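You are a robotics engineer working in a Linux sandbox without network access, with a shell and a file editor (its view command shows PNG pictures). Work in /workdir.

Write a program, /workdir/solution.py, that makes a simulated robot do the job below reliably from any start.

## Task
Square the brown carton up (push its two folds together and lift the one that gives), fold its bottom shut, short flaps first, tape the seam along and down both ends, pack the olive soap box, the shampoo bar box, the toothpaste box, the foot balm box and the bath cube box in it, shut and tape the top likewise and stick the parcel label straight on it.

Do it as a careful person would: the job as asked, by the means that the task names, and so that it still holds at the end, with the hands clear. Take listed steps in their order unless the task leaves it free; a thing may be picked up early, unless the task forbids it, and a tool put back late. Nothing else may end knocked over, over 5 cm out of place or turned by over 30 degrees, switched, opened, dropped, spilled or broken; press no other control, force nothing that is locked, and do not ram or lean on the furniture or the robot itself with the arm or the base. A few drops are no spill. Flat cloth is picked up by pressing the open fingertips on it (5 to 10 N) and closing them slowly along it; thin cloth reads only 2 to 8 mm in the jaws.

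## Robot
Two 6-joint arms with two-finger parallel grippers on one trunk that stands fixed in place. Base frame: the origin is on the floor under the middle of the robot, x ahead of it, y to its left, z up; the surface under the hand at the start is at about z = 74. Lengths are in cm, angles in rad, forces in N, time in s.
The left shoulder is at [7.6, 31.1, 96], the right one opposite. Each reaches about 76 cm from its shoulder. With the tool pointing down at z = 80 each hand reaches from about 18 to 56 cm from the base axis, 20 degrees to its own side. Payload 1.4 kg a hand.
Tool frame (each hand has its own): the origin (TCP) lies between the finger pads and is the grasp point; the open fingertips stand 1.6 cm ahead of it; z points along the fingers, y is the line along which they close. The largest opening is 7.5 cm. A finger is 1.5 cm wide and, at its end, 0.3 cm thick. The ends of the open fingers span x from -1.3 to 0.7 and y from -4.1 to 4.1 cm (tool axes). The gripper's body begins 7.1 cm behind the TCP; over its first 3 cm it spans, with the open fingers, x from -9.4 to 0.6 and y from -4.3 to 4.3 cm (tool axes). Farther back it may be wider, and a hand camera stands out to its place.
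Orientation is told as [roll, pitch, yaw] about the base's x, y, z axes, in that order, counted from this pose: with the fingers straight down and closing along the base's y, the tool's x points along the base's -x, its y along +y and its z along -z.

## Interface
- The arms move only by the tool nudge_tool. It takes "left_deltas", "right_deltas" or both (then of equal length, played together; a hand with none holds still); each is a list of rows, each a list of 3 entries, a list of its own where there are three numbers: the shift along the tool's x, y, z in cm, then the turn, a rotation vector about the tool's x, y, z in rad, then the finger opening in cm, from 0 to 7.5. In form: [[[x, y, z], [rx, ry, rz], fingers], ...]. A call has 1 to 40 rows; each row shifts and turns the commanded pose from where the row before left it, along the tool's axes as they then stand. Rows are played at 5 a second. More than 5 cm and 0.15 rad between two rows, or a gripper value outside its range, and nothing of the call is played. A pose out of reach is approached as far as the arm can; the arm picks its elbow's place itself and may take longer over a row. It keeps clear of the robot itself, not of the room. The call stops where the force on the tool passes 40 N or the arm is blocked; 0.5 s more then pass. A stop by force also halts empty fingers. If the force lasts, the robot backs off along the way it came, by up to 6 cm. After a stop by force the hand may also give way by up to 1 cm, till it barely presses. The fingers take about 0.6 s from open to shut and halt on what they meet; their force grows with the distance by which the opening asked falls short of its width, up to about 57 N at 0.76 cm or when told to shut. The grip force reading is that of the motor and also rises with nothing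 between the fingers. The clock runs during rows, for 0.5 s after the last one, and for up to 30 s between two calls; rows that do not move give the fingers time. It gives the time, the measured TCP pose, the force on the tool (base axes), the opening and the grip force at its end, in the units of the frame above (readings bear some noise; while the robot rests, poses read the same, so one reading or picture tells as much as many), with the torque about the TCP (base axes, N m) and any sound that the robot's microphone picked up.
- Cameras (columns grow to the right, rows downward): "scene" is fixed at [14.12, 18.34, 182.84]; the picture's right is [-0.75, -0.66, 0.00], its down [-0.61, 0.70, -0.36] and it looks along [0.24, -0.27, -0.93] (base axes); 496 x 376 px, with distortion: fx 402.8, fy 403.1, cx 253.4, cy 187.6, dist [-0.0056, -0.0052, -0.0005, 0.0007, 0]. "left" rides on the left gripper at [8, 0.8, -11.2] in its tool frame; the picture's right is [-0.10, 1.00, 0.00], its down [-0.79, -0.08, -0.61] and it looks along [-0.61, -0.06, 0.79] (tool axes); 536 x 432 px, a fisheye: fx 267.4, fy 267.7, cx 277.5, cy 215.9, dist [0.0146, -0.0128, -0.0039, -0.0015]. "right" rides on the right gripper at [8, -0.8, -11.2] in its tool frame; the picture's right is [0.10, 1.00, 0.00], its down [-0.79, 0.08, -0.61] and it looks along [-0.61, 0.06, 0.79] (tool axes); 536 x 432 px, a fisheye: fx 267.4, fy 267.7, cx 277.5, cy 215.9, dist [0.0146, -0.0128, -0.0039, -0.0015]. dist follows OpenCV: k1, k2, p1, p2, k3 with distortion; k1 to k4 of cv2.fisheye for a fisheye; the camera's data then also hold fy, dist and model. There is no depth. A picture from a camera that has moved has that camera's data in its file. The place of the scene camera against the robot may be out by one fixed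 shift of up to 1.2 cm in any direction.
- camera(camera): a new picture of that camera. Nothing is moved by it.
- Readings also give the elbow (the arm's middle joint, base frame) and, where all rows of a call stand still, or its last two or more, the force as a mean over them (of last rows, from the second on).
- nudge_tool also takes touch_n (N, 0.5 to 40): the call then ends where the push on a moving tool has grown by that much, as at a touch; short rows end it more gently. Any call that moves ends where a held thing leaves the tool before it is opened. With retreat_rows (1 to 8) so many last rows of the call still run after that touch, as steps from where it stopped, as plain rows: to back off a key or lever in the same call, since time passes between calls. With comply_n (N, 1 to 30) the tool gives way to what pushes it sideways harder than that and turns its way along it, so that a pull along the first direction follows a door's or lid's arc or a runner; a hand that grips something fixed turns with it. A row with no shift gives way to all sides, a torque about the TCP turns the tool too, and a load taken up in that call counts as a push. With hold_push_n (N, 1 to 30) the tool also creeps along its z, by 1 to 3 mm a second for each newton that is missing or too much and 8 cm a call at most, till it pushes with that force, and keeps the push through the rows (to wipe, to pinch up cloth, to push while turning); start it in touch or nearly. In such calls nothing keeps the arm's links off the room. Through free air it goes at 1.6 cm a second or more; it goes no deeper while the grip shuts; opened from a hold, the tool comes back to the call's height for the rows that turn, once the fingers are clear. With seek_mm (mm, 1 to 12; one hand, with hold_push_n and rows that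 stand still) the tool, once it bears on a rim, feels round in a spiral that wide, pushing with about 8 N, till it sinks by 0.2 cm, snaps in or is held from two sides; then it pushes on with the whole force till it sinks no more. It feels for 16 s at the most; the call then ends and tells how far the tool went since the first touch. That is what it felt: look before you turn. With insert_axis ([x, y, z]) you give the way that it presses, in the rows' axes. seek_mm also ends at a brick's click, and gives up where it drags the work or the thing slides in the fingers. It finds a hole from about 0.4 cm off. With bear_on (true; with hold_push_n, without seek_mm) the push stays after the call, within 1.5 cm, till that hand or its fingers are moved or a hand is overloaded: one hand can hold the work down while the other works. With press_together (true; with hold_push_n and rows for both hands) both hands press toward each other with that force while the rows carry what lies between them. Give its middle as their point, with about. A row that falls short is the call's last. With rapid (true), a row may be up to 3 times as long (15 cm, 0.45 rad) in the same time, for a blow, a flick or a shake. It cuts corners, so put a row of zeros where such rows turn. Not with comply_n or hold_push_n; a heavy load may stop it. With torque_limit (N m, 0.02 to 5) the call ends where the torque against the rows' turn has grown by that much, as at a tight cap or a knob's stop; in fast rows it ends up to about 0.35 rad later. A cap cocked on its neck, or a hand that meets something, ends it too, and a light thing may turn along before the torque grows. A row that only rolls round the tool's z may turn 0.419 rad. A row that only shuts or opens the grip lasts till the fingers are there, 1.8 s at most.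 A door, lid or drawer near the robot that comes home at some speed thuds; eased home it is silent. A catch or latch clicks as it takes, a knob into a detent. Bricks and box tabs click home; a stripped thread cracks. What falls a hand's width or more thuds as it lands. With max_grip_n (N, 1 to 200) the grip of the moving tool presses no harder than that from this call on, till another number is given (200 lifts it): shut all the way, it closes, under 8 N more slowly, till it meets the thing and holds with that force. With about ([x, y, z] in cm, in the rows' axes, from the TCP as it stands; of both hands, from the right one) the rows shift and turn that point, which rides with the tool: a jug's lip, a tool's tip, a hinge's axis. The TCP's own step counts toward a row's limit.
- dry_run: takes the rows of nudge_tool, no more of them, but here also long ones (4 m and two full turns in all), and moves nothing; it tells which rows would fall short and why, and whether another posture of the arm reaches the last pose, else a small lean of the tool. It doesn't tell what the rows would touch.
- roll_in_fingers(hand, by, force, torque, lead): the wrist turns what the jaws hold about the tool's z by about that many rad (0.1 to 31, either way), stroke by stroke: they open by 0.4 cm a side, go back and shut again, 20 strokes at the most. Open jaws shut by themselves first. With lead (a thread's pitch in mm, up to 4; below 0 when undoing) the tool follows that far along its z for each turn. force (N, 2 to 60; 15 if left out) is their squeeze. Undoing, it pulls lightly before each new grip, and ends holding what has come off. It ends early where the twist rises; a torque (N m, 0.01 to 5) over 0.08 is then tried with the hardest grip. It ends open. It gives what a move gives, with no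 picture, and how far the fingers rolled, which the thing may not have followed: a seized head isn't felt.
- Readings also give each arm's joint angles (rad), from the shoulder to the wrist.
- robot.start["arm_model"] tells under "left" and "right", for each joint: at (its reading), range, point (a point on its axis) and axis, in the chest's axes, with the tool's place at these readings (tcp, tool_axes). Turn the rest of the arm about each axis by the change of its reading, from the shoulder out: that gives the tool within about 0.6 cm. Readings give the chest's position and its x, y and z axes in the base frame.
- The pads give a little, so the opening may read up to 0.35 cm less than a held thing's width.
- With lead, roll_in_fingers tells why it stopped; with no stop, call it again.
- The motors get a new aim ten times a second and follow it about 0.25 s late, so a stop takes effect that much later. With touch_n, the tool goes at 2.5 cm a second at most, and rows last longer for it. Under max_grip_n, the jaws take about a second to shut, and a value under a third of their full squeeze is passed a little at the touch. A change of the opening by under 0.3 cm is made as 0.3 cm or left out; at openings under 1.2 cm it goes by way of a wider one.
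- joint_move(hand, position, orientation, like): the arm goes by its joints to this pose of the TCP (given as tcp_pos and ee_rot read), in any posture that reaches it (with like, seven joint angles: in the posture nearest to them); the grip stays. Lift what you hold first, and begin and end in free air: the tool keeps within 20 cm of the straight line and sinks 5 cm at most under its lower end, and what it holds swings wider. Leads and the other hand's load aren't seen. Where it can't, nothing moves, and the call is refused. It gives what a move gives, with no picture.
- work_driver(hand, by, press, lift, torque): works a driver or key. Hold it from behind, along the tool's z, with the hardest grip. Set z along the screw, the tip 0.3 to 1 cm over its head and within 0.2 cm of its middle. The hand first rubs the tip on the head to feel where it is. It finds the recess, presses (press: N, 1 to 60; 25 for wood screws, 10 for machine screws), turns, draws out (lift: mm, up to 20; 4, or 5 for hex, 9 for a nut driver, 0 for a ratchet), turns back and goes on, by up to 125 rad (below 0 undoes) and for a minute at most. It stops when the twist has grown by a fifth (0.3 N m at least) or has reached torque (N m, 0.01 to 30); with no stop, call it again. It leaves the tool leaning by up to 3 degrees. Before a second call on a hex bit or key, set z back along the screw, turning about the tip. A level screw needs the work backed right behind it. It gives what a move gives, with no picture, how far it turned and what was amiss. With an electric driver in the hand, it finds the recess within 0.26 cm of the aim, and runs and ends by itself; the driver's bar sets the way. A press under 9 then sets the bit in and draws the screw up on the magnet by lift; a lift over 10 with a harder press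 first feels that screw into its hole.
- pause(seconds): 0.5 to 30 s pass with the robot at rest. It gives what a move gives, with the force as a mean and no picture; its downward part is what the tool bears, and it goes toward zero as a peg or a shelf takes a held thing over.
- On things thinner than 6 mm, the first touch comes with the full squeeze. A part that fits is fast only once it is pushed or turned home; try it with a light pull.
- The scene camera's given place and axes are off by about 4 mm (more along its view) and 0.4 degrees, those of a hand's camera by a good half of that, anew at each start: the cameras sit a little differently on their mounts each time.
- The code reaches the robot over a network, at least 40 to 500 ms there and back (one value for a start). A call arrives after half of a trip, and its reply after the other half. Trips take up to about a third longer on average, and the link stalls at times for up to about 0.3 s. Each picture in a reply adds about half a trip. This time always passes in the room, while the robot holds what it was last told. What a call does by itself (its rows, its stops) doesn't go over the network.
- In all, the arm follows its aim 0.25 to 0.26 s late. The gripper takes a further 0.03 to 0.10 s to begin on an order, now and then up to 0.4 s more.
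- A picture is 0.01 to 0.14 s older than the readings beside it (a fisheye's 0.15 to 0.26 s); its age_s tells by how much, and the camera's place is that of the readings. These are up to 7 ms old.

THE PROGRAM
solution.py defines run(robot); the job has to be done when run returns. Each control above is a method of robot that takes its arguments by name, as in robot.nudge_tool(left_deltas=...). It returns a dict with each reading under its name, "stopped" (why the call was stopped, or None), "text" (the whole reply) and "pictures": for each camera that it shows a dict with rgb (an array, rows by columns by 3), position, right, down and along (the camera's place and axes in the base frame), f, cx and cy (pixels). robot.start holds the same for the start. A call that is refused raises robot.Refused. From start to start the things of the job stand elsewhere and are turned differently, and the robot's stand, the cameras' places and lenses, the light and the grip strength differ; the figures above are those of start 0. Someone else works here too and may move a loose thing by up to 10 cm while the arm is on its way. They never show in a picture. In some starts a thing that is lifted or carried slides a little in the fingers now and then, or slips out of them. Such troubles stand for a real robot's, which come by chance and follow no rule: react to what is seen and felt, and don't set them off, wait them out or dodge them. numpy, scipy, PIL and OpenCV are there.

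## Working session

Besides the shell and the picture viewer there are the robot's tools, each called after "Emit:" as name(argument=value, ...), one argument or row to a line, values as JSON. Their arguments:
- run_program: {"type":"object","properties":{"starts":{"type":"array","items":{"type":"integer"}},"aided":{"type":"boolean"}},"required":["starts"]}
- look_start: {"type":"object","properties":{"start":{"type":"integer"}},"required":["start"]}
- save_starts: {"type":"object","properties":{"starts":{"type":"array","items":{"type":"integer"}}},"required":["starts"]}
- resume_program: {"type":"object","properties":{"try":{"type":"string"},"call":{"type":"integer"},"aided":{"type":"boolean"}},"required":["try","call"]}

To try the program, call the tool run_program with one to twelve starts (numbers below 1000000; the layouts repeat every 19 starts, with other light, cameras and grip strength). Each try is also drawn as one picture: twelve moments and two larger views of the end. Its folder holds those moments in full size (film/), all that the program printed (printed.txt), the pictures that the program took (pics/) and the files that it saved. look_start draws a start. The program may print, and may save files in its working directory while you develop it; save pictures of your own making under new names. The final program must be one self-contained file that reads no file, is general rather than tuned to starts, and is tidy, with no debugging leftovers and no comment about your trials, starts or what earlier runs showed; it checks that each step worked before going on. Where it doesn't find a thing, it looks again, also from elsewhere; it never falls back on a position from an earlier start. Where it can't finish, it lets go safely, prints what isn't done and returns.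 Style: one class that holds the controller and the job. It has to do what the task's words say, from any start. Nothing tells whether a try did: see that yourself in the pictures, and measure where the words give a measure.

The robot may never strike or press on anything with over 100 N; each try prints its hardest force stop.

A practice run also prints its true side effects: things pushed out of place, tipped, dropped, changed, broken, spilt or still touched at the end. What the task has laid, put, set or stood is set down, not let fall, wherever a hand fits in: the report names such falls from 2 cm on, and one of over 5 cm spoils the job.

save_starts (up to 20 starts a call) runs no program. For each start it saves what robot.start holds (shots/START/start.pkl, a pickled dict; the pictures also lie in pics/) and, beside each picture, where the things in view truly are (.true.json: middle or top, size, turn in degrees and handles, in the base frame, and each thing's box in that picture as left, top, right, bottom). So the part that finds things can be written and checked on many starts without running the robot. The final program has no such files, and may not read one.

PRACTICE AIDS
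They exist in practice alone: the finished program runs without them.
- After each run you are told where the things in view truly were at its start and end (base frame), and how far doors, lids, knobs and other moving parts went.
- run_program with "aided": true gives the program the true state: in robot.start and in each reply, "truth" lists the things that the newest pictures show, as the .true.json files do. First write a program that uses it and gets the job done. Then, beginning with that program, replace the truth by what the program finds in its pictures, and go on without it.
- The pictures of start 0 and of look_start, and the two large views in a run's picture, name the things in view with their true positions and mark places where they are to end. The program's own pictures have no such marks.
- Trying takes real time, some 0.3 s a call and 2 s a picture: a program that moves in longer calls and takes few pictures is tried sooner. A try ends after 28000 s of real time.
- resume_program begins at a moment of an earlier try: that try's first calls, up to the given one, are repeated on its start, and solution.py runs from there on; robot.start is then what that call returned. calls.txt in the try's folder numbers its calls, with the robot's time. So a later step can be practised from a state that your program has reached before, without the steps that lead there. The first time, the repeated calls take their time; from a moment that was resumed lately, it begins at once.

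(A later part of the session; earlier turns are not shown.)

```bash
cd /workdir && wc -l src/*.py
```

```text
   302 src/a_head.py
   315 src/b_sight.py
   363 src/c_motion.py
   297 src/d_see.py
   243 src/dev.py
   287 src/e_job.py
   361 src/f_flaps.py
   196 src/g_boxes.py
   250 src/h_clear.py
    97 src/i_gun.py
   102 src/j_label.py
   205 src/y_job.py
     4 src/z_run.py
  3022 total
```

```bash
cd /workdir && cat src/d_see.py
```

```text
    # ---------------------------------------------------------------- seeing

    def look(self, camera):
        """A new picture, with the camera where it is known to be."""
        picture = self.robot.camera(camera=camera)["pictures"][camera]
        balls = []
        for hand in SIDE:
            tool = self.tool_balls(hand, self.opening(hand))
            centres, radii = arm_balls(self.arms[hand], self.read_joints(hand),
                                       tool[tool[:, 0] < 1] if hand == camera else tool)
            balls.append(np.column_stack([centres, radii + (0.25 if hand == camera else 1.5)]))
        view = developed(picture, np.vstack(balls))
        if camera == "scene":
            return view._replace(position=view.position - self.scene_shift)
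        (read_p, read_R), (p, R) = chain(AS_READ[camera], self.read_joints(camera))[2:], self.pose(camera)
        return view._replace(position=p + R @ ((view.position - read_p) @ read_R + self.arms[camera].eye),
                             R=R @ read_R.T @ view.R)

    def screens(self, *but):
        """What may hide a thing or be taken for it."""
        but += CARTON if "flat" in but or "label" in but else ()
        names = ("feeder", "leaflet", "gun", "toothpaste box", "walls", "short flaps", "long flaps")
        return [PLATE] + [block for name in names if name not in but for block in self.blocks.get(name, ())]

    def set_pose(self, name, pose):
        self.poses[name] = np.array(pose, float)
        if name == "flat":
            u = heading(pose[2])
            self.note(on_table(Tube(np.array([*pose[:2], 0.0]), np.column_stack([u, UP, np.cross(u, UP)]), 2.0, False,
                                    (0, 0, 0, 0))))
        else:
            self.blocks[name] = moved(bulk_of(name, self.sizes.get(name)), *pose)

    def refine(self, name, view, pose, wide=1.0, size=None, turn=5.0):
        """Fits a thing's edges to a picture, from this pose on. Tells whether they lie on edges there."""
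        size = size or self.sizes.get(name)
        parts = [("white", [SHEET])] if name == "leaflet" else looks_of(name, size)
        colours, blocks = zip(*((colour, block) for colour, blocks in parts for block in blocks))
        screens = self.screens(name)
        values, rise = [*pose, 0.0], 0.6 if view.lens[3] else 0.01
        for spread in ((0.5 * wide, 0.5 * wide, turn, rise), (0.25 * wide, 0.25 * wide, 0.6 * turn, rise / 2)):
            fit = fit_edges(lambda v: (view, moved(blocks, *v)), colours, values, spread, screens, rounds=3)
            values, pose, support = fit.values, fit.values[:3], fit.support
        if abs(values[3]) > 1.0:
            top = moved(blocks, *values)[-1].centre
            pose[:2] += (onto(view, top, top[2] - 0.8 * values[3]) - top)[:2]
        self.dbg_found(name, view, F(values[3]), support, pose)  #dbg
        shown = min(in_sight(view, outline(moved(blocks, *pose)), [PLATE]).mean() for _, blocks in parts)
        on_robot = block_distance(BODY[0], np.array([*pose[:2], TABLE + 6])) < -3
        if support < {"leaflet": 0.4, "feeder": 0.5}.get(name, 0.65) or shown < 0.25 or on_robot:
            return False
        if name in self.poses and name not in ("gun", "feeder"):
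            period = 90 if size and size[0] < size[1] + 0.5 else 180
            pose[2] = self.poses[name][2] + wrapped(pose[2] - self.poses[name][2], period)
        self.sizes[name] = size
        self.set_pose(name, pose)
        return True

    def find(self, name, view, near=None, reach=16):
        """Looks for a thing on the table in a picture, all over or near a place. Tells whether it is there."""
        screens, found = self.screens(name), []
        yaws = {"gun": range(-120, 240 if self.tries else 91, 10), "feeder": range(-90, 91, 10), "leaflet": range(-70, 71, 5),
                "flat": range(-175, 0, 5)}.get(name, range(0, 180, 10))
        askew = {"leaflet": 22, "feeder": 75}.get(name, 180)
        middle, reach = ((45, -10), 64) if near is None else (near, reach)
        for k, size in enumerate(stances(name)[:3 if self.tries else 1]):
            parts = looks_of(name, size)
            score, *pose = search(view, parts, np.array(middle, float), reach, yaws, screens, askew)
            if np.hypot(*np.subtract(pose[:2], middle)) > 2:
                score, *pose = search(view, parts, np.array(pose[:2]), 5, yaws, screens, askew)
            if name in self.poses:
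                unturned = search(view, parts, np.array(pose[:2]), 5, [self.poses[name][2]], screens, askew)
                score, *pose = unturned if unturned[0] > score - 0.04 else (score, *pose)
            found.append((score - 0.04 * (k > 0), pose, size))
        self.score = max(found)[0]; self.scores = [f[0] for f in found]  #dbg
        least = {"leaflet": 0.15, "gun": 0.55}.get(name, 0.42 if name in BOXES and not view.lens[3] else 0.28)
        return any(score > least and self.refine(name, view, pose, 4.0 if name == "leaflet" else 1.0, size)
                   for score, pose, size in sorted(found, reverse=True))

    def confirm(self, name, camera, turn=5.0):
        """Takes a last look at a thing before the hand goes for it."""
        before, view = self.poses[name], self.look(camera)
        doubtful = self.tries and name in BOXES
        if not (doubtful and self.find(name, view, before[:2], 12) or self.refine(name, view, before, 1.6, None, turn)
                or self.find(name, view, before[:2], 12)):
            raise Trouble(f"the {name} is not where it was")
        if np.linalg.norm((self.poses[name] - before) * [1, 1, 0.1]) > 4:
            raise Trouble(f"the {name} has been moved")

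    def locate(self, name, view=None):
        """Finds a thing with the scene camera, or else with the hands' cameras."""
        if view is None:
            self.park()
            view = self.look("scene")
        if name in self.poses and self.find(name, view, self.poses[name][:2], 12) or self.find(name, view):
            return
        spots = [(38, -55), (55, -48), (20, -55), (60, -30), (42, -10), (24, 5), (62, 0), (28, 28), (55, 25), (42, 45)]
        likely = self.poses.get(name, (42, 25) if name in BOXES else (44, -48))[:2]
        for spot in sorted([likely, *spots], key=lambda spot: np.hypot(*np.subtract(spot, likely))):
            hand = "left" if spot[1] > 0 else "right"
            if self.look_at(hand, np.array([*spot, TABLE]), 34) and self.find(name, self.look(hand), spot, 22):
                return
        raise Trouble(f"the {name} is not to be seen")

    def look_at(self, hand, target, far, like=(180, 10, 0), face=UP, slant=60):
        """Brings a hand's camera to look at a point on a face of something, at no more than that slant and in a posture
        like the given one. Tells whether there is a way to."""
        sight = heading(25 if face[2] else 39) @ [[0, 0, 1], [-1, 0, 0], [0, 0, 0]]

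        def axes(*posture):
            return tilted(*posture, unit((target - SHOULDERS[hand]) * [1, 1, 0]))

        def plan(_, *posture):
            return [fingertip(target - far * axes(*posture) @ sight, axes(*posture), 7.5, None, CAMERA)]

        options = choices(graded(range(0, 360, 30), like[0], 100), graded(range(-30, 61, 15), like[1], 60),
                          graded(range(-50, 51, 25), like[2], 80))
        options = [(cost, posture) for cost, posture in options if -axes(*posture) @ sight @ face > heading(slant)[0]]
        found = self.ranked(hand, plan, options, need=2.0, enough=4.0)
        if found:
            self.travel(**{hand: found[0][2][0]}, rest=2)
        return bool(found)

    def choose_parking(self):
        """Chooses for each arm the posture at rest in which it hides least of the table from the scene camera."""
        view = self.look("scene")
        grid = np.array([(x, y, TABLE + 5) for x in range(20, 75, 5) for y in range(-60, 46, 5)])

        def worth(hand, q):
            centres, radii = arm_balls(self.arms[hand], q, hand_balls(7.5))
            return in_sight(view._replace(balls=np.column_stack([centres, radii + 2.5])), grid).sum() + 3 * q[0]

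        for hand in SIDE:
            postures = [np.array([swing, *PARKED[1:]]) for swing in (PARKED[0], -1.6, -1.95, -2.3)]
            self.parked[hand] = max(postures, key=functools.partial(worth, hand))

    def survey(self):
        """Finds all things, and how the arms and the scene camera are out."""
        self.choose_parking()
        self.park()
        view = self.look("scene")
        names = ("leaflet", "feeder", "gun", "flat", *BOXES)
        missing = [name for name in names if not self.find(name, view)]
        if "flat" in missing:
            self.locate("flat", view)
        shift = np.zeros(3)
        for hand in SIDE:
            shift[:2] += self.calibrate(hand, [name for name in names if name not in missing and name != "leaflet"]) / 2
            self.park(hand)
        self.shift_scene(shift)
        view = self.look("scene")
        for name in names[1:]:
            self.locate(name, view)
        beyond = self.poses["gun"][:2] + 22 * unit(self.poses["gun"][:2] - self.poses["flat"][:2])
        self.table = table_outline(view, [pose[:2] for pose in (*self.poses.values(), beyond)],
                                   self.poses.get("leaflet", [None])[-1])
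        grid = np.array([(x, y, TABLE + 1.5) for x in np.arange(22, 71, 2.5) for y in np.arange(-5, 56, 2.5)])
        self.spots = grid[in_sight(view, grid, [PLATE])]

    def shift_scene(self, shift):
        """Takes the scene camera, and all that was measured against it, to be out by so much."""
        self.scene_shift = self.scene_shift + shift
        for hand in SIDE:
            self.arms[hand] = self.arms[hand]._replace(shoulder=self.arms[hand].shoulder - shift)
            self.aim[hand] = self.aim[hand]._replace(p=self.aim[hand].p - shift)
        for name, pose in self.poses.items():
            self.set_pose(name, pose - shift)

    def calibrate(self, hand, names):
        """Looks at the things in several postures, and works out how the arm differs from its readings.
        Gives how far from its place the scene camera shows the arm's foot."""
        parts = [(colour, block) for name in names if name != "flat" for colour, blocks in looks_of(name)
                 for block in moved(blocks, *self.poses[name])] + [("card", block) for block in panels(self.carton)]
        colours, blocks = zip(*parts)
        side, sightings, errors = SIDE[hand], [], np.zeros(12)

        def arm_with(values):
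            """The arm for errors that are counted in their usual sizes. Its tool is near to where it is read."""
            offsets = np.radians([0, 0.4, 0.6, 0, 0, 0] + values[:6] * [0.8, 0.6, 0.6, 3.5, 1.7, 1.7])
            astray = chain(AS_READ[hand], WORKING + offsets)[2] - chain(AS_READ[hand], WORKING)[2]
            return Arm(side, SHOULDERS[hand] - astray + values[6:9] * [0.9, 1.0, 0.3], offsets, 0.25 * values[9:])

        def misses(values):
            arm, (q, seen_p, seen_R, weights) = arm_with(values), map(np.array, zip(*sightings))
            p, R = chain(arm, q)[2:]
            off = np.hstack([p + R @ arm.eye - seen_p, np.degrees(rotvec(R @ np.swapaxes(seen_R, 1, 2)))])
            off = np.einsum("nij,nj->ni", weights, off)
            return np.append(values, off / (1 + dot(off, off)[:, None] / 16) ** 0.4)

        middle = np.array([*self.carton.centre[:2], TABLE]) + [0, 6 * side, 0]
        for *like, x, y, far in SIGHTINGS:
            if not self.look_at(hand, middle + [x, side * y, 0], far, like):
                continue
            view, (p, R) = self.look(hand), self.pose(hand)
            p = p + R @ self.arms[hand].eye

            def model(values):
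                twist, tcp = cv2.Rodrigues(np.radians(values[3:]))[0], p + values[:3]
                balls = np.column_stack([tcp + (view.balls[:, :3] - p) @ twist.T, view.balls[:, 3]])
                return view._replace(position=tcp + twist @ (view.position - p), R=twist @ view.R, balls=balls), blocks

            fit = fit_edges(model, colours, np.zeros(6), [1.0] * 3 + [3.5] * 3, [PLATE], folds=0.3, rounds=7)
            print("   calibrate", hand, F(fit.values), F(fit.support, 2), fit.count)  #dbg
            if fit.support > 0.6 and fit.count > 80:
                spread = fit.covariance + np.diag([0.12] * 3 + [0.25] * 3) ** 2
                sightings.append((self.read_joints(hand), p + fit.values[:3],
                                  cv2.Rodrigues(np.radians(fit.values[3:]))[0] @ R, np.linalg.inv(np.linalg.cholesky(spread))))
                errors, q = least_squares(misses, errors).x, self.joints(hand)
                self.arms[hand] = arm_with(errors)
                self.aim[hand] = Aim(*chain(self.arms[hand], q)[2:], self.aim[hand].gap, np.zeros(3), TIP)
        if len(sightings) < 4:
            raise Trouble(f"the {hand} hand's camera does not show the things as they are expected")
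        print("   offsets", F(errors), "misses", F(np.linalg.norm(misses(errors)[12:].reshape(-1, 6), axis=1)))  #dbg
        return errors[6:8] * [0.9, 1.0]

    def carton_evidence(self):
        """A new picture of the scene camera, what may hide the carton in it, and where it shows the carton."""
        view, screens = self.look("scene"), self.screens(*CARTON, "toothpaste box")
        boxes = [block for name in (*BOXES, "label") if name not in self.packed for block in self.blocks.get(name, ())]
        evidence = card_evidence(view, screens + boxes)
        if self.carton.shut:
            evidence[ndimage.binary_fill_holes(evidence > 0) & (evidence < 0)] = 0
        return view, screens, evidence

    def approach(self, **aims):
        """Takes hands to the carton, and makes sure that it is still there."""
        self.travel(**aims)
        view, _, evidence = self.carton_evidence()
        here, (best, tube) = match_carton(view, evidence, self.carton, 1.5)[0], match_carton(view, evidence, self.carton, 12)
        print("      still", F([best / max(here, 1), np.linalg.norm(tube.centre - self.carton.centre)], 2))  #dbg
        if best > 1.15 * here and np.linalg.norm(tube.centre - self.carton.centre) > 3:
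            raise Trouble("the carton has been moved")

    def see_carton(self, *others):
        """Finds the carton about where it is taken to be or farther off, as it is taken to be or in another shape.
        Its flaps show too poorly from above to be judged by the picture. Gives the picture."""
        self.park()
        view, screens, evidence = self.carton_evidence()
        found, expected = [], self.carton
        for turns, reach, doubt in ((range(-12, 13, 4), 6, 0.0), (range(-90, 90, 6), 25, 0.03)):
            for shape in (expected, *others):
                tube, support = self.fit_carton(view, evidence, screens, shape, turns, reach)
                agreement = self.carton_agrees(view, evidence, tube)
                odd = max(shape.flaps) < 30 and not self.top_agrees(view, tube)
                unlikely = 0.02 * (shape is not expected) + 0.12 * (shape.R[:2, 2] @ expected.R[:2, 2] < -0.5)
                found.append((agreement + 0.25 * support - doubt - unlikely - 0.2 * odd, agreement, support, tube))
            score, agreement, support, tube = max(found, key=lambda f: f[0])
            if agreement > 0.88 and support > 0.6 and score > 1.02:
                break
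        self.dbg_carton(view, expected, tube, support, agreement, [f[0] for f in found])  #dbg
        if agreement < 0.68:
            raise Trouble("the carton is not in a shape that can be made out")
        self.note(on_table(tube._replace(flaps=expected.flaps)))
        return view

    @staticmethod
    def carton_agrees(view, evidence, tube):
        """The share of the carton's picture, as seen or as modelled, in which the two agree."""
        mask = shadow_of(view, panels(tube)) > 0
        regions = ndimage.label(ndimage.binary_opening(evidence > 0.1))[0]
        seen = np.isin(regions, regions[mask]) & (regions > 0)
        hull = cv2.fillConvexPoly(np.uint8(mask), cv2.convexHull(np.int32(project(view, corners(panels(tube))))), 1)
        seen &= mask | (hull == 0)
        mask &= evidence != 0
        return (mask & seen).sum() / max((mask | seen).sum(), 1)

    @staticmethod
    def top_agrees(view, tube):
        """Whether the carton's top shows what it should: a plain wall, the taped bottom or the way in."""
        blocks, upright = panels(tube), round(tube.R[2, 2])
        middle = tube.centre if upright else max(blocks[:4], key=lambda wall: wall.centre[2]).centre
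        along, aside = np.meshgrid(np.arange(-8, 8.1), np.arange(-4, 4.1))
        pixels = project(view, [*middle[:2], corners(blocks)[:, 2].max()] + along[..., None] * tube.R[:, 0]
                         + aside[..., None] * np.cross(UP, tube.R[:, 0]))
        tan, light = sampled(view.tint @ unit(TINTS["tape"]), pixels), sampled(view.light, pixels)
        tape, card = (tan > 0.62) & (light > -0.7), (tan > 0.2) & (light > -0.38)
        print('      top', upright, F([np.mean(tape | card), tape.mean()], 2))  #dbg
        shown = 1 if np.mean(tape | card) < 0.7 else -1 if tape.mean() > 0.15 else 0
        return shown == upright

    @staticmethod
    def fit_carton(view, evidence, screens, shape, turns, reach):
        """The best fit of the carton, turned by any of these angles and shifted by up to `reach`, and its support."""
        def changed(tube, x=0.0, y=0.0, turn=0.0, shear=0.0, *bends):
            return on_table(tube._replace(centre=tube.centre + [x, y, 0], R=turned(UP, turn) @ tube.R, shear=tube.shear + shear,
                                          flaps=tuple(np.add(tube.flaps, bends or 0))))

        loose = not shape.shut and max(shape.flaps) < 60
        shears = [s for s in range(-24, 25, 8) if 0 < shape.shear + s < 140] if loose else [0]
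        _, tube = max((match_carton(view, evidence, changed(shape, 0, 0, turn, shear), reach)
                       for turn in turns for shear in shears), key=lambda found: found[0])
        for scale in (1.0, 0.5):
            spread = scale * np.array([0.6, 0.6, 3.0, 5.0 if loose else 2.5 - 2.4 * tube.shut, *[12.0] * 4])
            fit = fit_edges(lambda v: (view, panels(changed(tube, *v))), ["card"] * 12, np.zeros(8), spread, screens, rounds=3)
            tube = changed(tube, *fit.values)
        return tube, fit.support
```

```bash
cd /workdir && cat src/i_gun.py src/y_job.py src/z_run.py
```

```text
    # ---------------------------------------------------------------- the tape gun

    @staticmethod
    def gun_aim(centre, R, lean=18, side=1, gap=0.0):
        """The tool at the gun's handle, leaning toward its nose; for taping, with the camera on that side (1)."""
        hold = leaning(AHEAD, lean, side * AHEAD)
        return Aim(centre + R @ GUN_GRIP, R @ hold, gap, None, hold.T @ (GUN_ROLLER - GUN_GRIP))

    def at_gun(self, pose, grip, *heights, gap=0.0, roll=0):
        """The aims at and over the gun as it lies there, with the tool rolled so far round its handle."""
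        aims = [self.gun_aim(np.array([*pose[:2], 76.9 + z]), turned(UP, pose[2]), *grip, gap) for z in heights]
        return [aim._replace(R=turned(heading(pose[2]), roll) @ aim.R) for aim in aims]

    def take_gun(self, grip=(18, 1), lift=8, roll=0):
        self.travel(right=self.at_gun(self.poses["gun"], grip, 8, gap=6.0, roll=roll), rest=2)
        self.confirm("gun", "right")
        if self.gun_home is None:
            self.gun_home = self.poses["gun"]
        self.move(right=self.at_gun(self.poses["gun"], grip, 4, 0, gap=6.0, roll=roll), step=2.0)
        self.come_down("right")
        self.fingers("right", 3.2, rest=1, max_grip_n=200)
        self.fingers("right", 0.0)
        self.dbg("gun", "right")  #dbg
        if not 1.8 < self.opening("right") < 2.6 + abs(roll) / 30:
            raise Trouble("the tape gun's handle is not in the fingers")
        hold = self.gun_aim(np.zeros(3), np.eye(3), *grip)
        balls = np.column_stack([(GUN_BALLS[:, :3] - hold.p) @ hold.R, GUN_BALLS[:, 3]])
        self.held["right"] = Load(balls, (np.array([1.0, 0.0, -0.3]) - hold.p) @ hold.R, 4.5)
        self.carrying["right"] = "gun", grip
        del self.blocks["gun"]
        self.move(right=self.at_gun(self.poses["gun"], grip, lift, roll=roll), step=2.0)

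    def lay_gun(self, pose, lift=7):
        over, near, down = self.at_gun(pose, self.carrying["right"][1], lift, 1.5, 0)
        self.travel(right=over)
        self.move(right=near, step=2.0)
        self.move(right=down._replace(push=-5.5 * UP), step=0.5)
        self.held["right"] = self.carrying["right"] = None
        self.move(right=down)
        self.fingers("right", 6.0)
        self.set_pose("gun", pose)
        self.move(right=self.shifted("right", 8 * UP))
        self.dbg_thing("gun", pose)  #dbg

    def shift_gun(self, goal):
        """Lays the gun there by whichever grip serves both places, or turned only halfway where none does."""
        start = self.poses["gun"]
        halfway = np.array([*goal[:2], goal[2] + wrapped(start[2] - goal[2]) / 2])

        def plan(_, pose, hold):
            lean, side, roll = hold
            return [*self.at_gun(start, (lean, side), 8, 0, gap=6.0, roll=roll),
                    *self.at_gun(pose, (lean, side), 8 + abs(roll) / 8, 0, gap=6.0)]

        holds = choices(graded(range(-40, 51, 10), 20, 40), graded((-1, 1)), graded((-35, -20, 0, 20, 35), 0, 12))
        below = [*self.blocks["gun"], level_block(*start[:2], TABLE, (80, 80, 0))]
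        holds = [(cost, hold) for cost, hold in holds if body_gap(plan("right", goal, hold)[1], below) > 0]
        poses = [(0, goal)] + [(3, halfway)] * bool(self.room(outline(moved(bulk_of("gun"), *halfway)), ("gun",)) > 0.5)
        pose, (*grip, roll) = self.choose(["right"], plan, choices(poses, holds), "move the tape gun",
                                          ignore=("gun", "table", *CARTON))[1]
        self.take_gun(grip, 4 + abs(roll) / 8, roll)
        self.lay_gun(pose, 4 + abs(roll) / 8)

    def ready_gun(self):
        """Sees to it that the gun lies out of the way, and such that the hand can take it for taping."""
        def fits(pose, slack):
            points, aims = outline(moved(bulk_of("gun"), *pose)[::2], 4.0), self.at_gun(pose, (18, 1), 8, 0, gap=6.0)
            reach, clear = self.rate("right", aims, (*self.blocks, "table", "arm"))
            return (reach > 0.02 + 0.06 * slack and clear > 2 * slack + 0.3
                    and min(block_distance(site, points).min() for site in sites) > 2 * slack
                    and self.room(points, ("gun",)) > 3 * slack - 1
                    and (not slack or self.table_margin([pose[:2]]) > min(margin, 6)))

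        home = self.poses["gun"] if self.gun_home is None else self.gun_home
        sites = [level_block(*self.site("flat")[0], TABLE, (36, 52, 20))]
        if self.carton.shear < 10:
            sites += self.flat_sweep(self.flat_place(("gun", *BOXES)))
        margin = self.table_margin([home[:2]])
        changes = choices(graded(range(-12, 13, 3), 0, 10), graded(range(-21, 10, 3), 0, 10), graded(range(0, 71, 5), 0, 40))
        for _ in range(2):
            if fits(self.poses["gun"], 0):
                return
            pose = next((home + change for slack in (1, 0.4) for _, change in changes if fits(home + change, slack)), None)
            if pose is None:
                raise Trouble("there is no room for the tape gun")
            self.shift_gun(pose)

    def return_gun(self):
        """Lays the gun back where it was."""
        for _ in range(4):
            self.locate("gun")
            off = self.poses["gun"] - self.gun_home
            if np.hypot(*off[:2]) < 2.0 and abs(wrapped(off[2])) < 12:
                return
            self.shift_gun(self.gun_home)
        raise Trouble("the tape gun does not come to lie where it was")

    # ---------------------------------------------------------------- the job

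    def withdraw(self):
        """Sets down what the hands carry, lets go of all else and takes the hands away."""
        def back_off(hand, *shifts):
            for by in shifts:
                with contextlib.suppress(Trouble):
                    return self.move(**{hand: self.shifted(hand, by)}, step=1.5)

        for hand in SIDE:
            if self.carrying[hand] and self.carrying[hand][0] == "carton":
                self.carrying[hand] = None
                back_off(hand, -3.0 * UP)
            if self.carrying[hand] and self.carrying[hand][0] != "label" and self.opening(hand) < 1.2:
                self.held[hand] = self.carrying[hand] = None
        for hand in sorted(SIDE, key=lambda hand: not self.carrying[hand]):
            self.take_up(hand)
            if self.carrying[hand]:
                back_off(hand, 10 * UP, 6 * UP, 3 * UP)
            elif not self.is_parked(hand):
                self.fingers(hand, min(self.opening(hand) + 2.5, 7.5) if self.opening(hand) > 0.1 else 0.0)
                back_off(hand, 2 * UP - 4 * self.aim[hand].R[:, 2], 5 * UP, 4 * UP + 3 * AHEAD)
        self.park(*(hand for hand in SIDE if not self.carrying[hand]))
        for hand in SIDE:
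            if self.carrying[hand] and self.carrying[hand][0] == "gun":
                self.lay_gun(self.poses["gun"])
            elif self.carrying[hand] and self.carrying[hand][0] in BOXES:
                self.park(hand)
                view = self.look("scene")
                for name in set(BOXES) - {*self.packed, self.carrying[hand][0]}:
                    self.find(name, view)
                self.put_aside(hand, self.carrying[hand][0], self.free_places(hand, self.carrying[hand][0]))
        self.park()

    def look_over(self):
        """Finds the carton and the loose things anew."""
        if self.table is None:
            return
        if self.carton.shear < 10:
            self.locate("flat")
            view = self.look("scene")
        else:
            standing = self.carton.R[2, 2] > 0.5 and (max(self.carton.flaps) > 0 or self.packed)
            view = self.see_carton(*part_shut(self.carton) if standing else tumbled(self.carton))
        for name in ("gun", *BOXES):
            if name not in self.packed and not (name in self.blocks and self.refine(name, view, self.poses[name])):
                self.locate(name, view)

    def make_room(self):
        """Takes the gun and the boxes out of the carton's way."""
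        self.ready_gun()
        self.clear_site(wait=True)
        self.place_flat()
        self.clear_site()

    def open_carton(self):
        """Squares the carton up and stands it on the site with its bottom flaps on top."""
        for _ in range(8):
            tube, (place, yaw) = self.carton, self.site("fold")
            if tube.R[2, 2] > 0.5:
                if abs(tube.shear - 90) < 4:
                    return
                self.shear_square(place, yaw)
            elif tube.shear > 22:
                self.stand_up(place, yaw + 12)
            else:
                if self.tries:
                    self.make_room()
                self.place_flat()
                self.square_up()
            self.see_carton(tube)
        raise Trouble("the carton does not stay square")

    def bring_to(self, name):
        for _ in range(4):
            if self.is_at(name):
                return
            tube = self.carton
            (self.slide_carton if min(tube.flaps) > 30 else self.swing_round)(*self.site(name))
            self.see_carton(tube)

    def fold_shut(self):
        """Folds the flaps at the upper end, the short ones first."""
        self.let_flaps_up()
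        if max(self.carton.flaps[1::2]) < 20:
            self.bring_to("fold")
            if self.carton.shut and 50 < max(self.carton.flaps) < 80:
                with contextlib.suppress(NoWay):
                    self.tuck_in()
            most = min(152 + 4 * self.tries, 160)
            self.shut_short_flaps(left=most, right=108 if self.carton.shut else most)
            self.see_carton()
            self.bring_to("tape")
        elif min(self.carton.flaps) > 30 and not self.is_at("tape", 4, 12):
            self.bring_to("tape")
        self.shut_long_flaps()
        self.see_carton(*part_shut(self.carton))
        self.creased = True

    def tape_shut(self):
        """Tapes the seam at the upper end."""
        if not self.creased:
            if min(self.carton.flaps) > 80 and self.taped():
                return
            self.fold_shut()
        self.locate("gun")
        self.ready_gun()
        self.take_gun()
        try:
            self.tape()
        finally:
            self.keep_clear_of(self.carton._replace(flaps=(90, 50, 90, 50)))
        self.park("left")
        self.lay_gun(self.poses["gun"])
        if not self.taped():
            self.let_flaps_up()
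            raise Trouble("the tape does not lie along the seam and down both ends")

    def turn_over(self):
        """Stands the carton on its taped bottom."""
        if not self.carton.shut:
            self.note(self.carton._replace(R=self.carton.R * [1, -1, -1], shear=90.0, shut=True, flaps=(0, 0, 0, 0)))
        for _ in range(5):
            if self.carton.R[2, 2] > 0.5:
                return
            if self.carton.R[2, 2] < -0.5:
                self.tip_over()
            else:
                self.stand_up(*self.site("pack"))
            self.see_carton(*tumbled(self.carton))
        raise Trouble("the carton does not come to stand on its bottom")

    def pack_box(self, name):
        """Packs a box, and sees that it lies in the carton."""
        self.clear_site()
        self.bring_to("pack")
        before, mishap = self.contents(), None
        try:
            try:
                self.pack(name)
            except NoWay:
                self.fetch(name, 56)
                self.pack(name)
        except Trouble as trouble:
            mishap = trouble
            self.withdraw()
        changed = ndimage.gaussian_filter(np.minimum(np.linalg.norm(self.contents() - before, axis=-1), 0.4), 2) > 0.2
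        print("   changed", changed.sum() / 4)  #dbg
        self.park()
        if changed.sum() < 70 and (mishap or self.find(name, self.look("scene"))):
            raise mishap or Trouble(f"the {name} is not in the carton")
        self.packed.append(name)
        self.dbg_packed()  #dbg

    def stick_label(self):
        """Sticks the label on, and sees that it lies straight."""
        if self.carrying["right"] or not self.label_shows():
            if not self.carrying["right"]:
                self.take_label()
            self.lay_label()
            if not self.label_shows():
                raise Trouble("the label is not on the carton")
        self.press_label()
        self.see_carton()
        if not self.label_shows():
            raise Trouble("the label does not stay on the carton")
        askew = abs(wrapped(self.poses["label"][2] - bearing(self.carton.R[:, 0]), 180))
        if askew > 8:
            print(f"The label has stuck {askew:.0f} degrees askew.")

    def attempt(self, step):
        """Does a step. After a trouble it lets go, looks again and takes the step up anew. Tells whether it is done."""
        self.body_margin = 0.0
        for self.tries in range(5):
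            try:
                if self.tries:
                    self.withdraw()
                    self.look_over()
                step()
                return True
            except (Trouble, self.robot.Refused) as trouble:
                self.dbg_trouble(trouble)  #dbg
                print(f"Trouble: {trouble}.")
        return False

    def steps(self):
        return [("find the things", self.survey), ("make room", self.make_room),
                ("square the carton up", self.open_carton), ("fold the bottom shut", self.fold_shut),
                ("tape the bottom", self.tape_shut), ("turn the carton over", self.turn_over),
                *((f"pack the {name}", functools.partial(self.pack_box, name)) for name in PLACES),
                ("fold the top shut", self.fold_shut), ("tape the top", self.tape_shut),
                ("put the tape gun back", self.return_gun), ("stick the label on", self.stick_label)]

    def run(self):
        """Does the steps in their order; where one cannot be done, it leaves things safe and says what is left."""
        steps = self.steps()
        for k, (_, step) in enumerate(steps):
            if not self.attempt(step):
                self.attempt(self.withdraw)
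                if self.gun_home is not None and step != self.return_gun:
                    self.attempt(self.return_gun)
                print("Not done: " + "; ".join(what for what, _ in steps[k:]) + ".")
                return
        print("The carton is packed, taped and labelled.")


def run(robot):
    CartonPacker(robot).run()
```

```bash
cd /workdir && cat src/g_boxes.py
```

```text
    # ---------------------------------------------------------------- the boxes

    @staticmethod
    def box_grip(box, quarter, pitch, offset):
        """The tool's pose at a box, and the box's width between the fingers."""
        x = turned(UP, 90 * quarter) @ box.R[:, 0]
        spot = box.centre + offset * x + (box.half[2] - 0.3) * UP
        return Aim(spot, leaning(x, pitch, x), 7.5), 2 * box.half[1 - quarter % 2]

    @staticmethod
    def before(aim, share):
        """An aim on the way to a grip, from which the hand's camera sees the box."""
        return aim._replace(p=aim.p + share * (2.5 * UP - 5.5 * aim.R[:, 2]))

    @staticmethod
    def as_load(box, aim):
        r = box.half.min()
        spread = [np.linspace(r - half, half - r, int(half / r + 0.99)) for half in box.half]
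        centres = (box.centre + np.array(list(itertools.product(*spread))) @ box.R.T - aim.p) @ aim.R
        return Load(np.column_stack([centres, np.full(len(centres), r + 0.2)]), (box.centre - aim.p) @ aim.R, 0.7)

    def box_grips(self, name, hand, loosely=False):
        """The ways in which a hand can take a box, the best first; loosely, also near its ends."""
        box = self.blocks[name][0]

        def plan(_, *grip):
            aim = self.box_grip(box, *grip)[0]
            return [self.before(aim, 1.0), self.before(aim, 0.5), aim, aim._replace(p=aim.p + 6 * UP)]

        spares = [min(box.half[0] - 1.6, 2.6)] + [min(box.half[0] - 1.1, 4.0)] * loosely
        options = choices(graded((0, 1, 2, 3) if box.half[0] < 3 else (0, 2)), graded(range(-55, 41, 5), -20, 200),
                          graded([0, *spares, *np.negative(spares)], 0, 10))
        return self.ranked(hand, plan, options, (name,), need=0.2, enough=1.0, count=len(options))

    def pick(self, hand, name, grip):
        """Takes a box and lifts it."""
        aim = self.box_grip(self.blocks[name][0], *grip)[0]
        self.travel(**{hand: self.before(aim, 1.0)}, rest=2)
        self.confirm(name, hand)
        if self.sizes[name] != BOXES[name]:
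            raise Trouble(f"the {name} stands on edge")
        box = self.blocks[name][0]
        aim, width = self.box_grip(box, *grip)
        self.move(**{hand: [self.before(aim, 0.6), aim]}, step=2.0)
        self.come_down(hand)
        self.fingers(hand, 0.0, rest=5, max_grip_n=14)
        self.dbg("picked " + name, hand)  #dbg
        if not -0.8 < self.opening(hand) - width < 0.6:
            raise Trouble(f"the {name} is not in the fingers")
        self.held[hand], self.carrying[hand] = self.as_load(box, aim), (name, grip)
        del self.blocks[name]
        out = max(17.5 - corners([box])[:, 0].min(), 0) * AHEAD
        self.move(**{hand: [self.shifted(hand, out + z * UP) for z in (0.7, 6)]}, step=2.0)

    def let_go(self, hand, name, box, gap):
        self.held[hand] = self.carrying[hand] = None
        self.fingers(hand, gap)
        self.blocks[name], self.poses[name] = [box], np.array([*box.centre[:2], bearing(box.R[:, 0])])

    def pack(self, name):
        """Sets a box down at its place in the carton, leaning so that the hand keeps to the carton's middle."""
        hand, box = "left", self.blocks[name][0]
        along, side, inner, roll, height = PLACES[name]
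        _, d, across = self.seam()
        floor = np.array([*self.carton.centre[:2], TABLE + 2 * CARD + height])

        def setting(grip, tilt, up, share=1.0, back=0.0):
            aim, width = self.box_grip(box, *grip)
            lying = turned(UP, bearing(d) - bearing(box.R[:, 0]) - 90 * grip[0])
            turn = turned(d, -side * roll * share) @ turned(across, tilt) @ lying
            low = ((corners([box]) - box.centre) @ turn[2]).min()
            aside = side * (inner + width / 2) * across
            centre = floor + (along - back) * d + share * aside * np.cos(np.radians(1.6 * roll)) + (up - low) * UP
            flat = Block(floor + along * d + aside + box.half[2] * UP, lying @ box.R, box.half)
            return Aim(centre + turn @ (aim.p - box.centre), turn @ aim.R, width + 1.1), flat

        def plan(_, grip, tilt, back):
            return [setting(grip, tilt, *step)[0] for step in
                    ((0.1,), (2, 1, back), (4.5, 1, back), (7.5, 0.75, back), (10.5, 0.5, back), (19.3 - height, 0.3, back))]

        grips = [(-score, option) for score, option, _ in self.box_grips(name, hand) if min(along, option[2]) < 0]
        options = choices(grips, graded((-8, -4, 0, 4, 8, 12), 0, 40), graded((0, -0.8), 0, 10))
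        option = self.choose([hand], plan, options, "pack the " + name, ignore=("carton", *BOXES), need=-0.5, enough=3)[1]
        aims = plan(hand, *option)
        print("      clear", [self.nearest(hand, a) for a in aims], "tcp", F([(aims[0].p - floor) @ v for v in (d, across, UP)]))  #dbg
        self.pick(hand, name, option[0])
        carried = [aim._replace(gap=0.0) for aim in aims]
        self.approach(left=carried[-1])
        for k in (4, 3, 2, 1, 0):
            self.move(left=carried[k], step=2.0)
            high = self.pose(hand)[0][2] - aims[k].p[2]
            if high > 1.6:
                break
        self.dbg("set " + name, hand)  #dbg
        if high > 1.6 and self.pose(hand)[0][2] - aims[0].p[2] > 2.4 + 0.3 * self.tries:
            self.move(left=carried[min(k + 2, 5):], step=2.0)
            raise Trouble(f"the {name} does not go down into the carton")
        if high > 1.0:
            self.move(left=self.shifted(hand, (high - 0.5) * UP))
        self.let_go(hand, name, setting(*option[:2], 0)[1], aims[0].gap)
        self.move(left=[self.shifted(hand, 2.5 * UP), *aims[3:]])

    def contents(self):
        """What shows in the open carton from above: tint and light on a grid at the height of the boxes."""
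        view = self.see_carton()
        top, d, across = self.seam()
        if any(self.look_at("left", top - 7 * UP, far, slant=13) for far in (38, 42)):
            view = self.look("left")
        along, aside = np.meshgrid(np.arange(-10.5, 10.6, 0.5), np.arange(-7.0, 7.1, 0.5))
        pixels = project(view, top - 7 * UP + along[..., None] * d + aside[..., None] * across)
        return np.stack([sampled(layer, pixels) for layer in (view.tint[..., 0], view.tint[..., 1], 0.4 * view.light)], -1)

    @staticmethod
    def lying(name, spot, turn):
        """A box on a spot of the table, turned so far from pointing at the left shoulder."""
        return level_block(*spot[:2], TABLE + BOXES[name][2] / 2, BOXES[name], bearing(spot - SHOULDERS["left"]) + turn)

    def places_for(self, hand, name, within, gone):
        """Where a hand may set a box down, so near to the left shoulder, and what it costs. The left hand keeps off
        the site, the right one within the reach of both."""
        site, far = self.work_room(), {each: np.hypot(*(self.spots - SHOULDERS[each]).T[:2]) for each in SIDE}
        reach = np.maximum(*far.values()) - 45
        if hand == "left":
            reach = np.abs(far[hand] - 42) + 30 * (far[hand] > REACHES[name])

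        def cost(k, turn):
            points = outline([self.lying(name, self.spots[k], turn)], 3.0)
            if hand == "left" and min(block_distance(block, points).min() for block in site) < 1.0:
                return np.inf
            margin, room = self.table_margin(points[points[:, 2] < TABLE + 0.1, :2]), self.room(points, (name, *gone))
            return np.inf if margin < 0.5 or room < 1 else (max(6 - room, 0) ** 2 / 9 + max(6 - margin, 0) / 3 + reach[k] / 12
                                                           + abs(turn) / (60 if far[hand][k] < 58 else 12))

        places = [(cost(k, turn), (tuple(self.spots[k]), turn)) for k in np.flatnonzero(far["left"] < within)
                  for turn in (0, -30, 30, -60, 60)]
        return sorted(place for place in places if place[0] < 10)[:200]

    def free_places(self, hand, name, within=68):
        """The places for a box, each with what it costs to find places for the other boxes after it."""
        site = self.work_room()
        waiting = [other for other in BOXES if hand == "left" and other != name and self.in_the_way(other, site)]
        own = self.places_for(hand, name, within, waiting)
        if not (own and waiting):
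            return own[:60]
        names, prices, places = zip(*((each, *place) for each in (name, *waiting)
                                      for place in (own if each == name else self.places_for(hand, each, 68, [name, *waiting]))))
        grid = np.array([(x, y, TABLE + 1.5) for x in range(15, 80) for y in range(-10, 62)])
        boxes = [self.lying(each, *place) for each, place in zip(names, places)]
        taken = np.float32([block_distance(box, grid) < 0 for box in boxes])
        needed = np.float32([np.any([block_distance(block, grid) < 1 for block in self.room_at(box)], 0) for box in boxes])
        clash = needed @ taken.T + taken @ needed.T > 0
        least = np.inf
        for _ in range(100):
            blocked, total = clash[:len(own)], np.array(prices[:len(own)])
            for other in self.random.permutation(waiting):
                costs = np.where(blocked | (np.array(names) != other), 20, prices)
                best = (costs + self.random.uniform(0, 3, len(prices))).argmin(1)
                blocked, total = blocked | clash[best], total + costs[range(len(own)), best]
            least = np.minimum(least, total)
        return sorted(zip(least, places))[:60]

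    @staticmethod
    def room_at(box):
        """The room that a box and the left hand at it take. Where the hand reaches far, its camera hangs low."""
        far = np.hypot(*(box.centre - SHOULDERS["left"])[:2]) > 58
        return [box, box._replace(half=np.array([1.5, 4.3, 1.5])),
                Block(box.centre - 14.5 * far * box.R[:, 0], box.R, np.full(3, 1.5))]

    def put_aside(self, hand, name, places):
        """Sets a box down at the best of these places."""
        box = level_block(*self.poses[name][:2], TABLE + BOXES[name][2] / 2, BOXES[name], self.poses[name][2])

        def setting(grip, spot, turn, half):
            aim, flat = self.box_grip(box, *grip)[0], self.lying(name, spot, turn + half - 90 * (grip[0] % 2))
            return Aim(flat.centre + flat.R @ box.R.T @ (aim.p - box.centre), flat.R @ box.R.T @ aim.R, 7.5), flat

        def plan(_, grip, place, half):
            aim = setting(grip, *place, half)[0]
            return [aim, aim._replace(p=aim.p + 6 * UP)]

        if self.held[hand]:
            grips = [(0.0, self.carrying[hand][1])]
        else:
            grips = [(-score, option) for score, option, _ in self.box_grips(name, hand, loosely=True)]
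        options = choices(grips, places, graded((0, 180)))
        with self.unloaded(hand):
            option = self.choose([hand], plan, options, "move the " + name, ignore=(name,), need=0.3, enough=1.0)[1]
        if not self.held[hand]:
            self.pick(hand, name, option[0])
        down, over = plan(hand, *option)
        self.travel(**{hand: over._replace(gap=0.0)})
        self.move(**{hand: down._replace(gap=0.0)}, step=2.0)
        self.let_go(hand, name, setting(option[0], *option[1], option[2])[1], 7.5)
        self.move(**{hand: over})
        self.dbg_thing(name, self.poses[name])  #dbg
```

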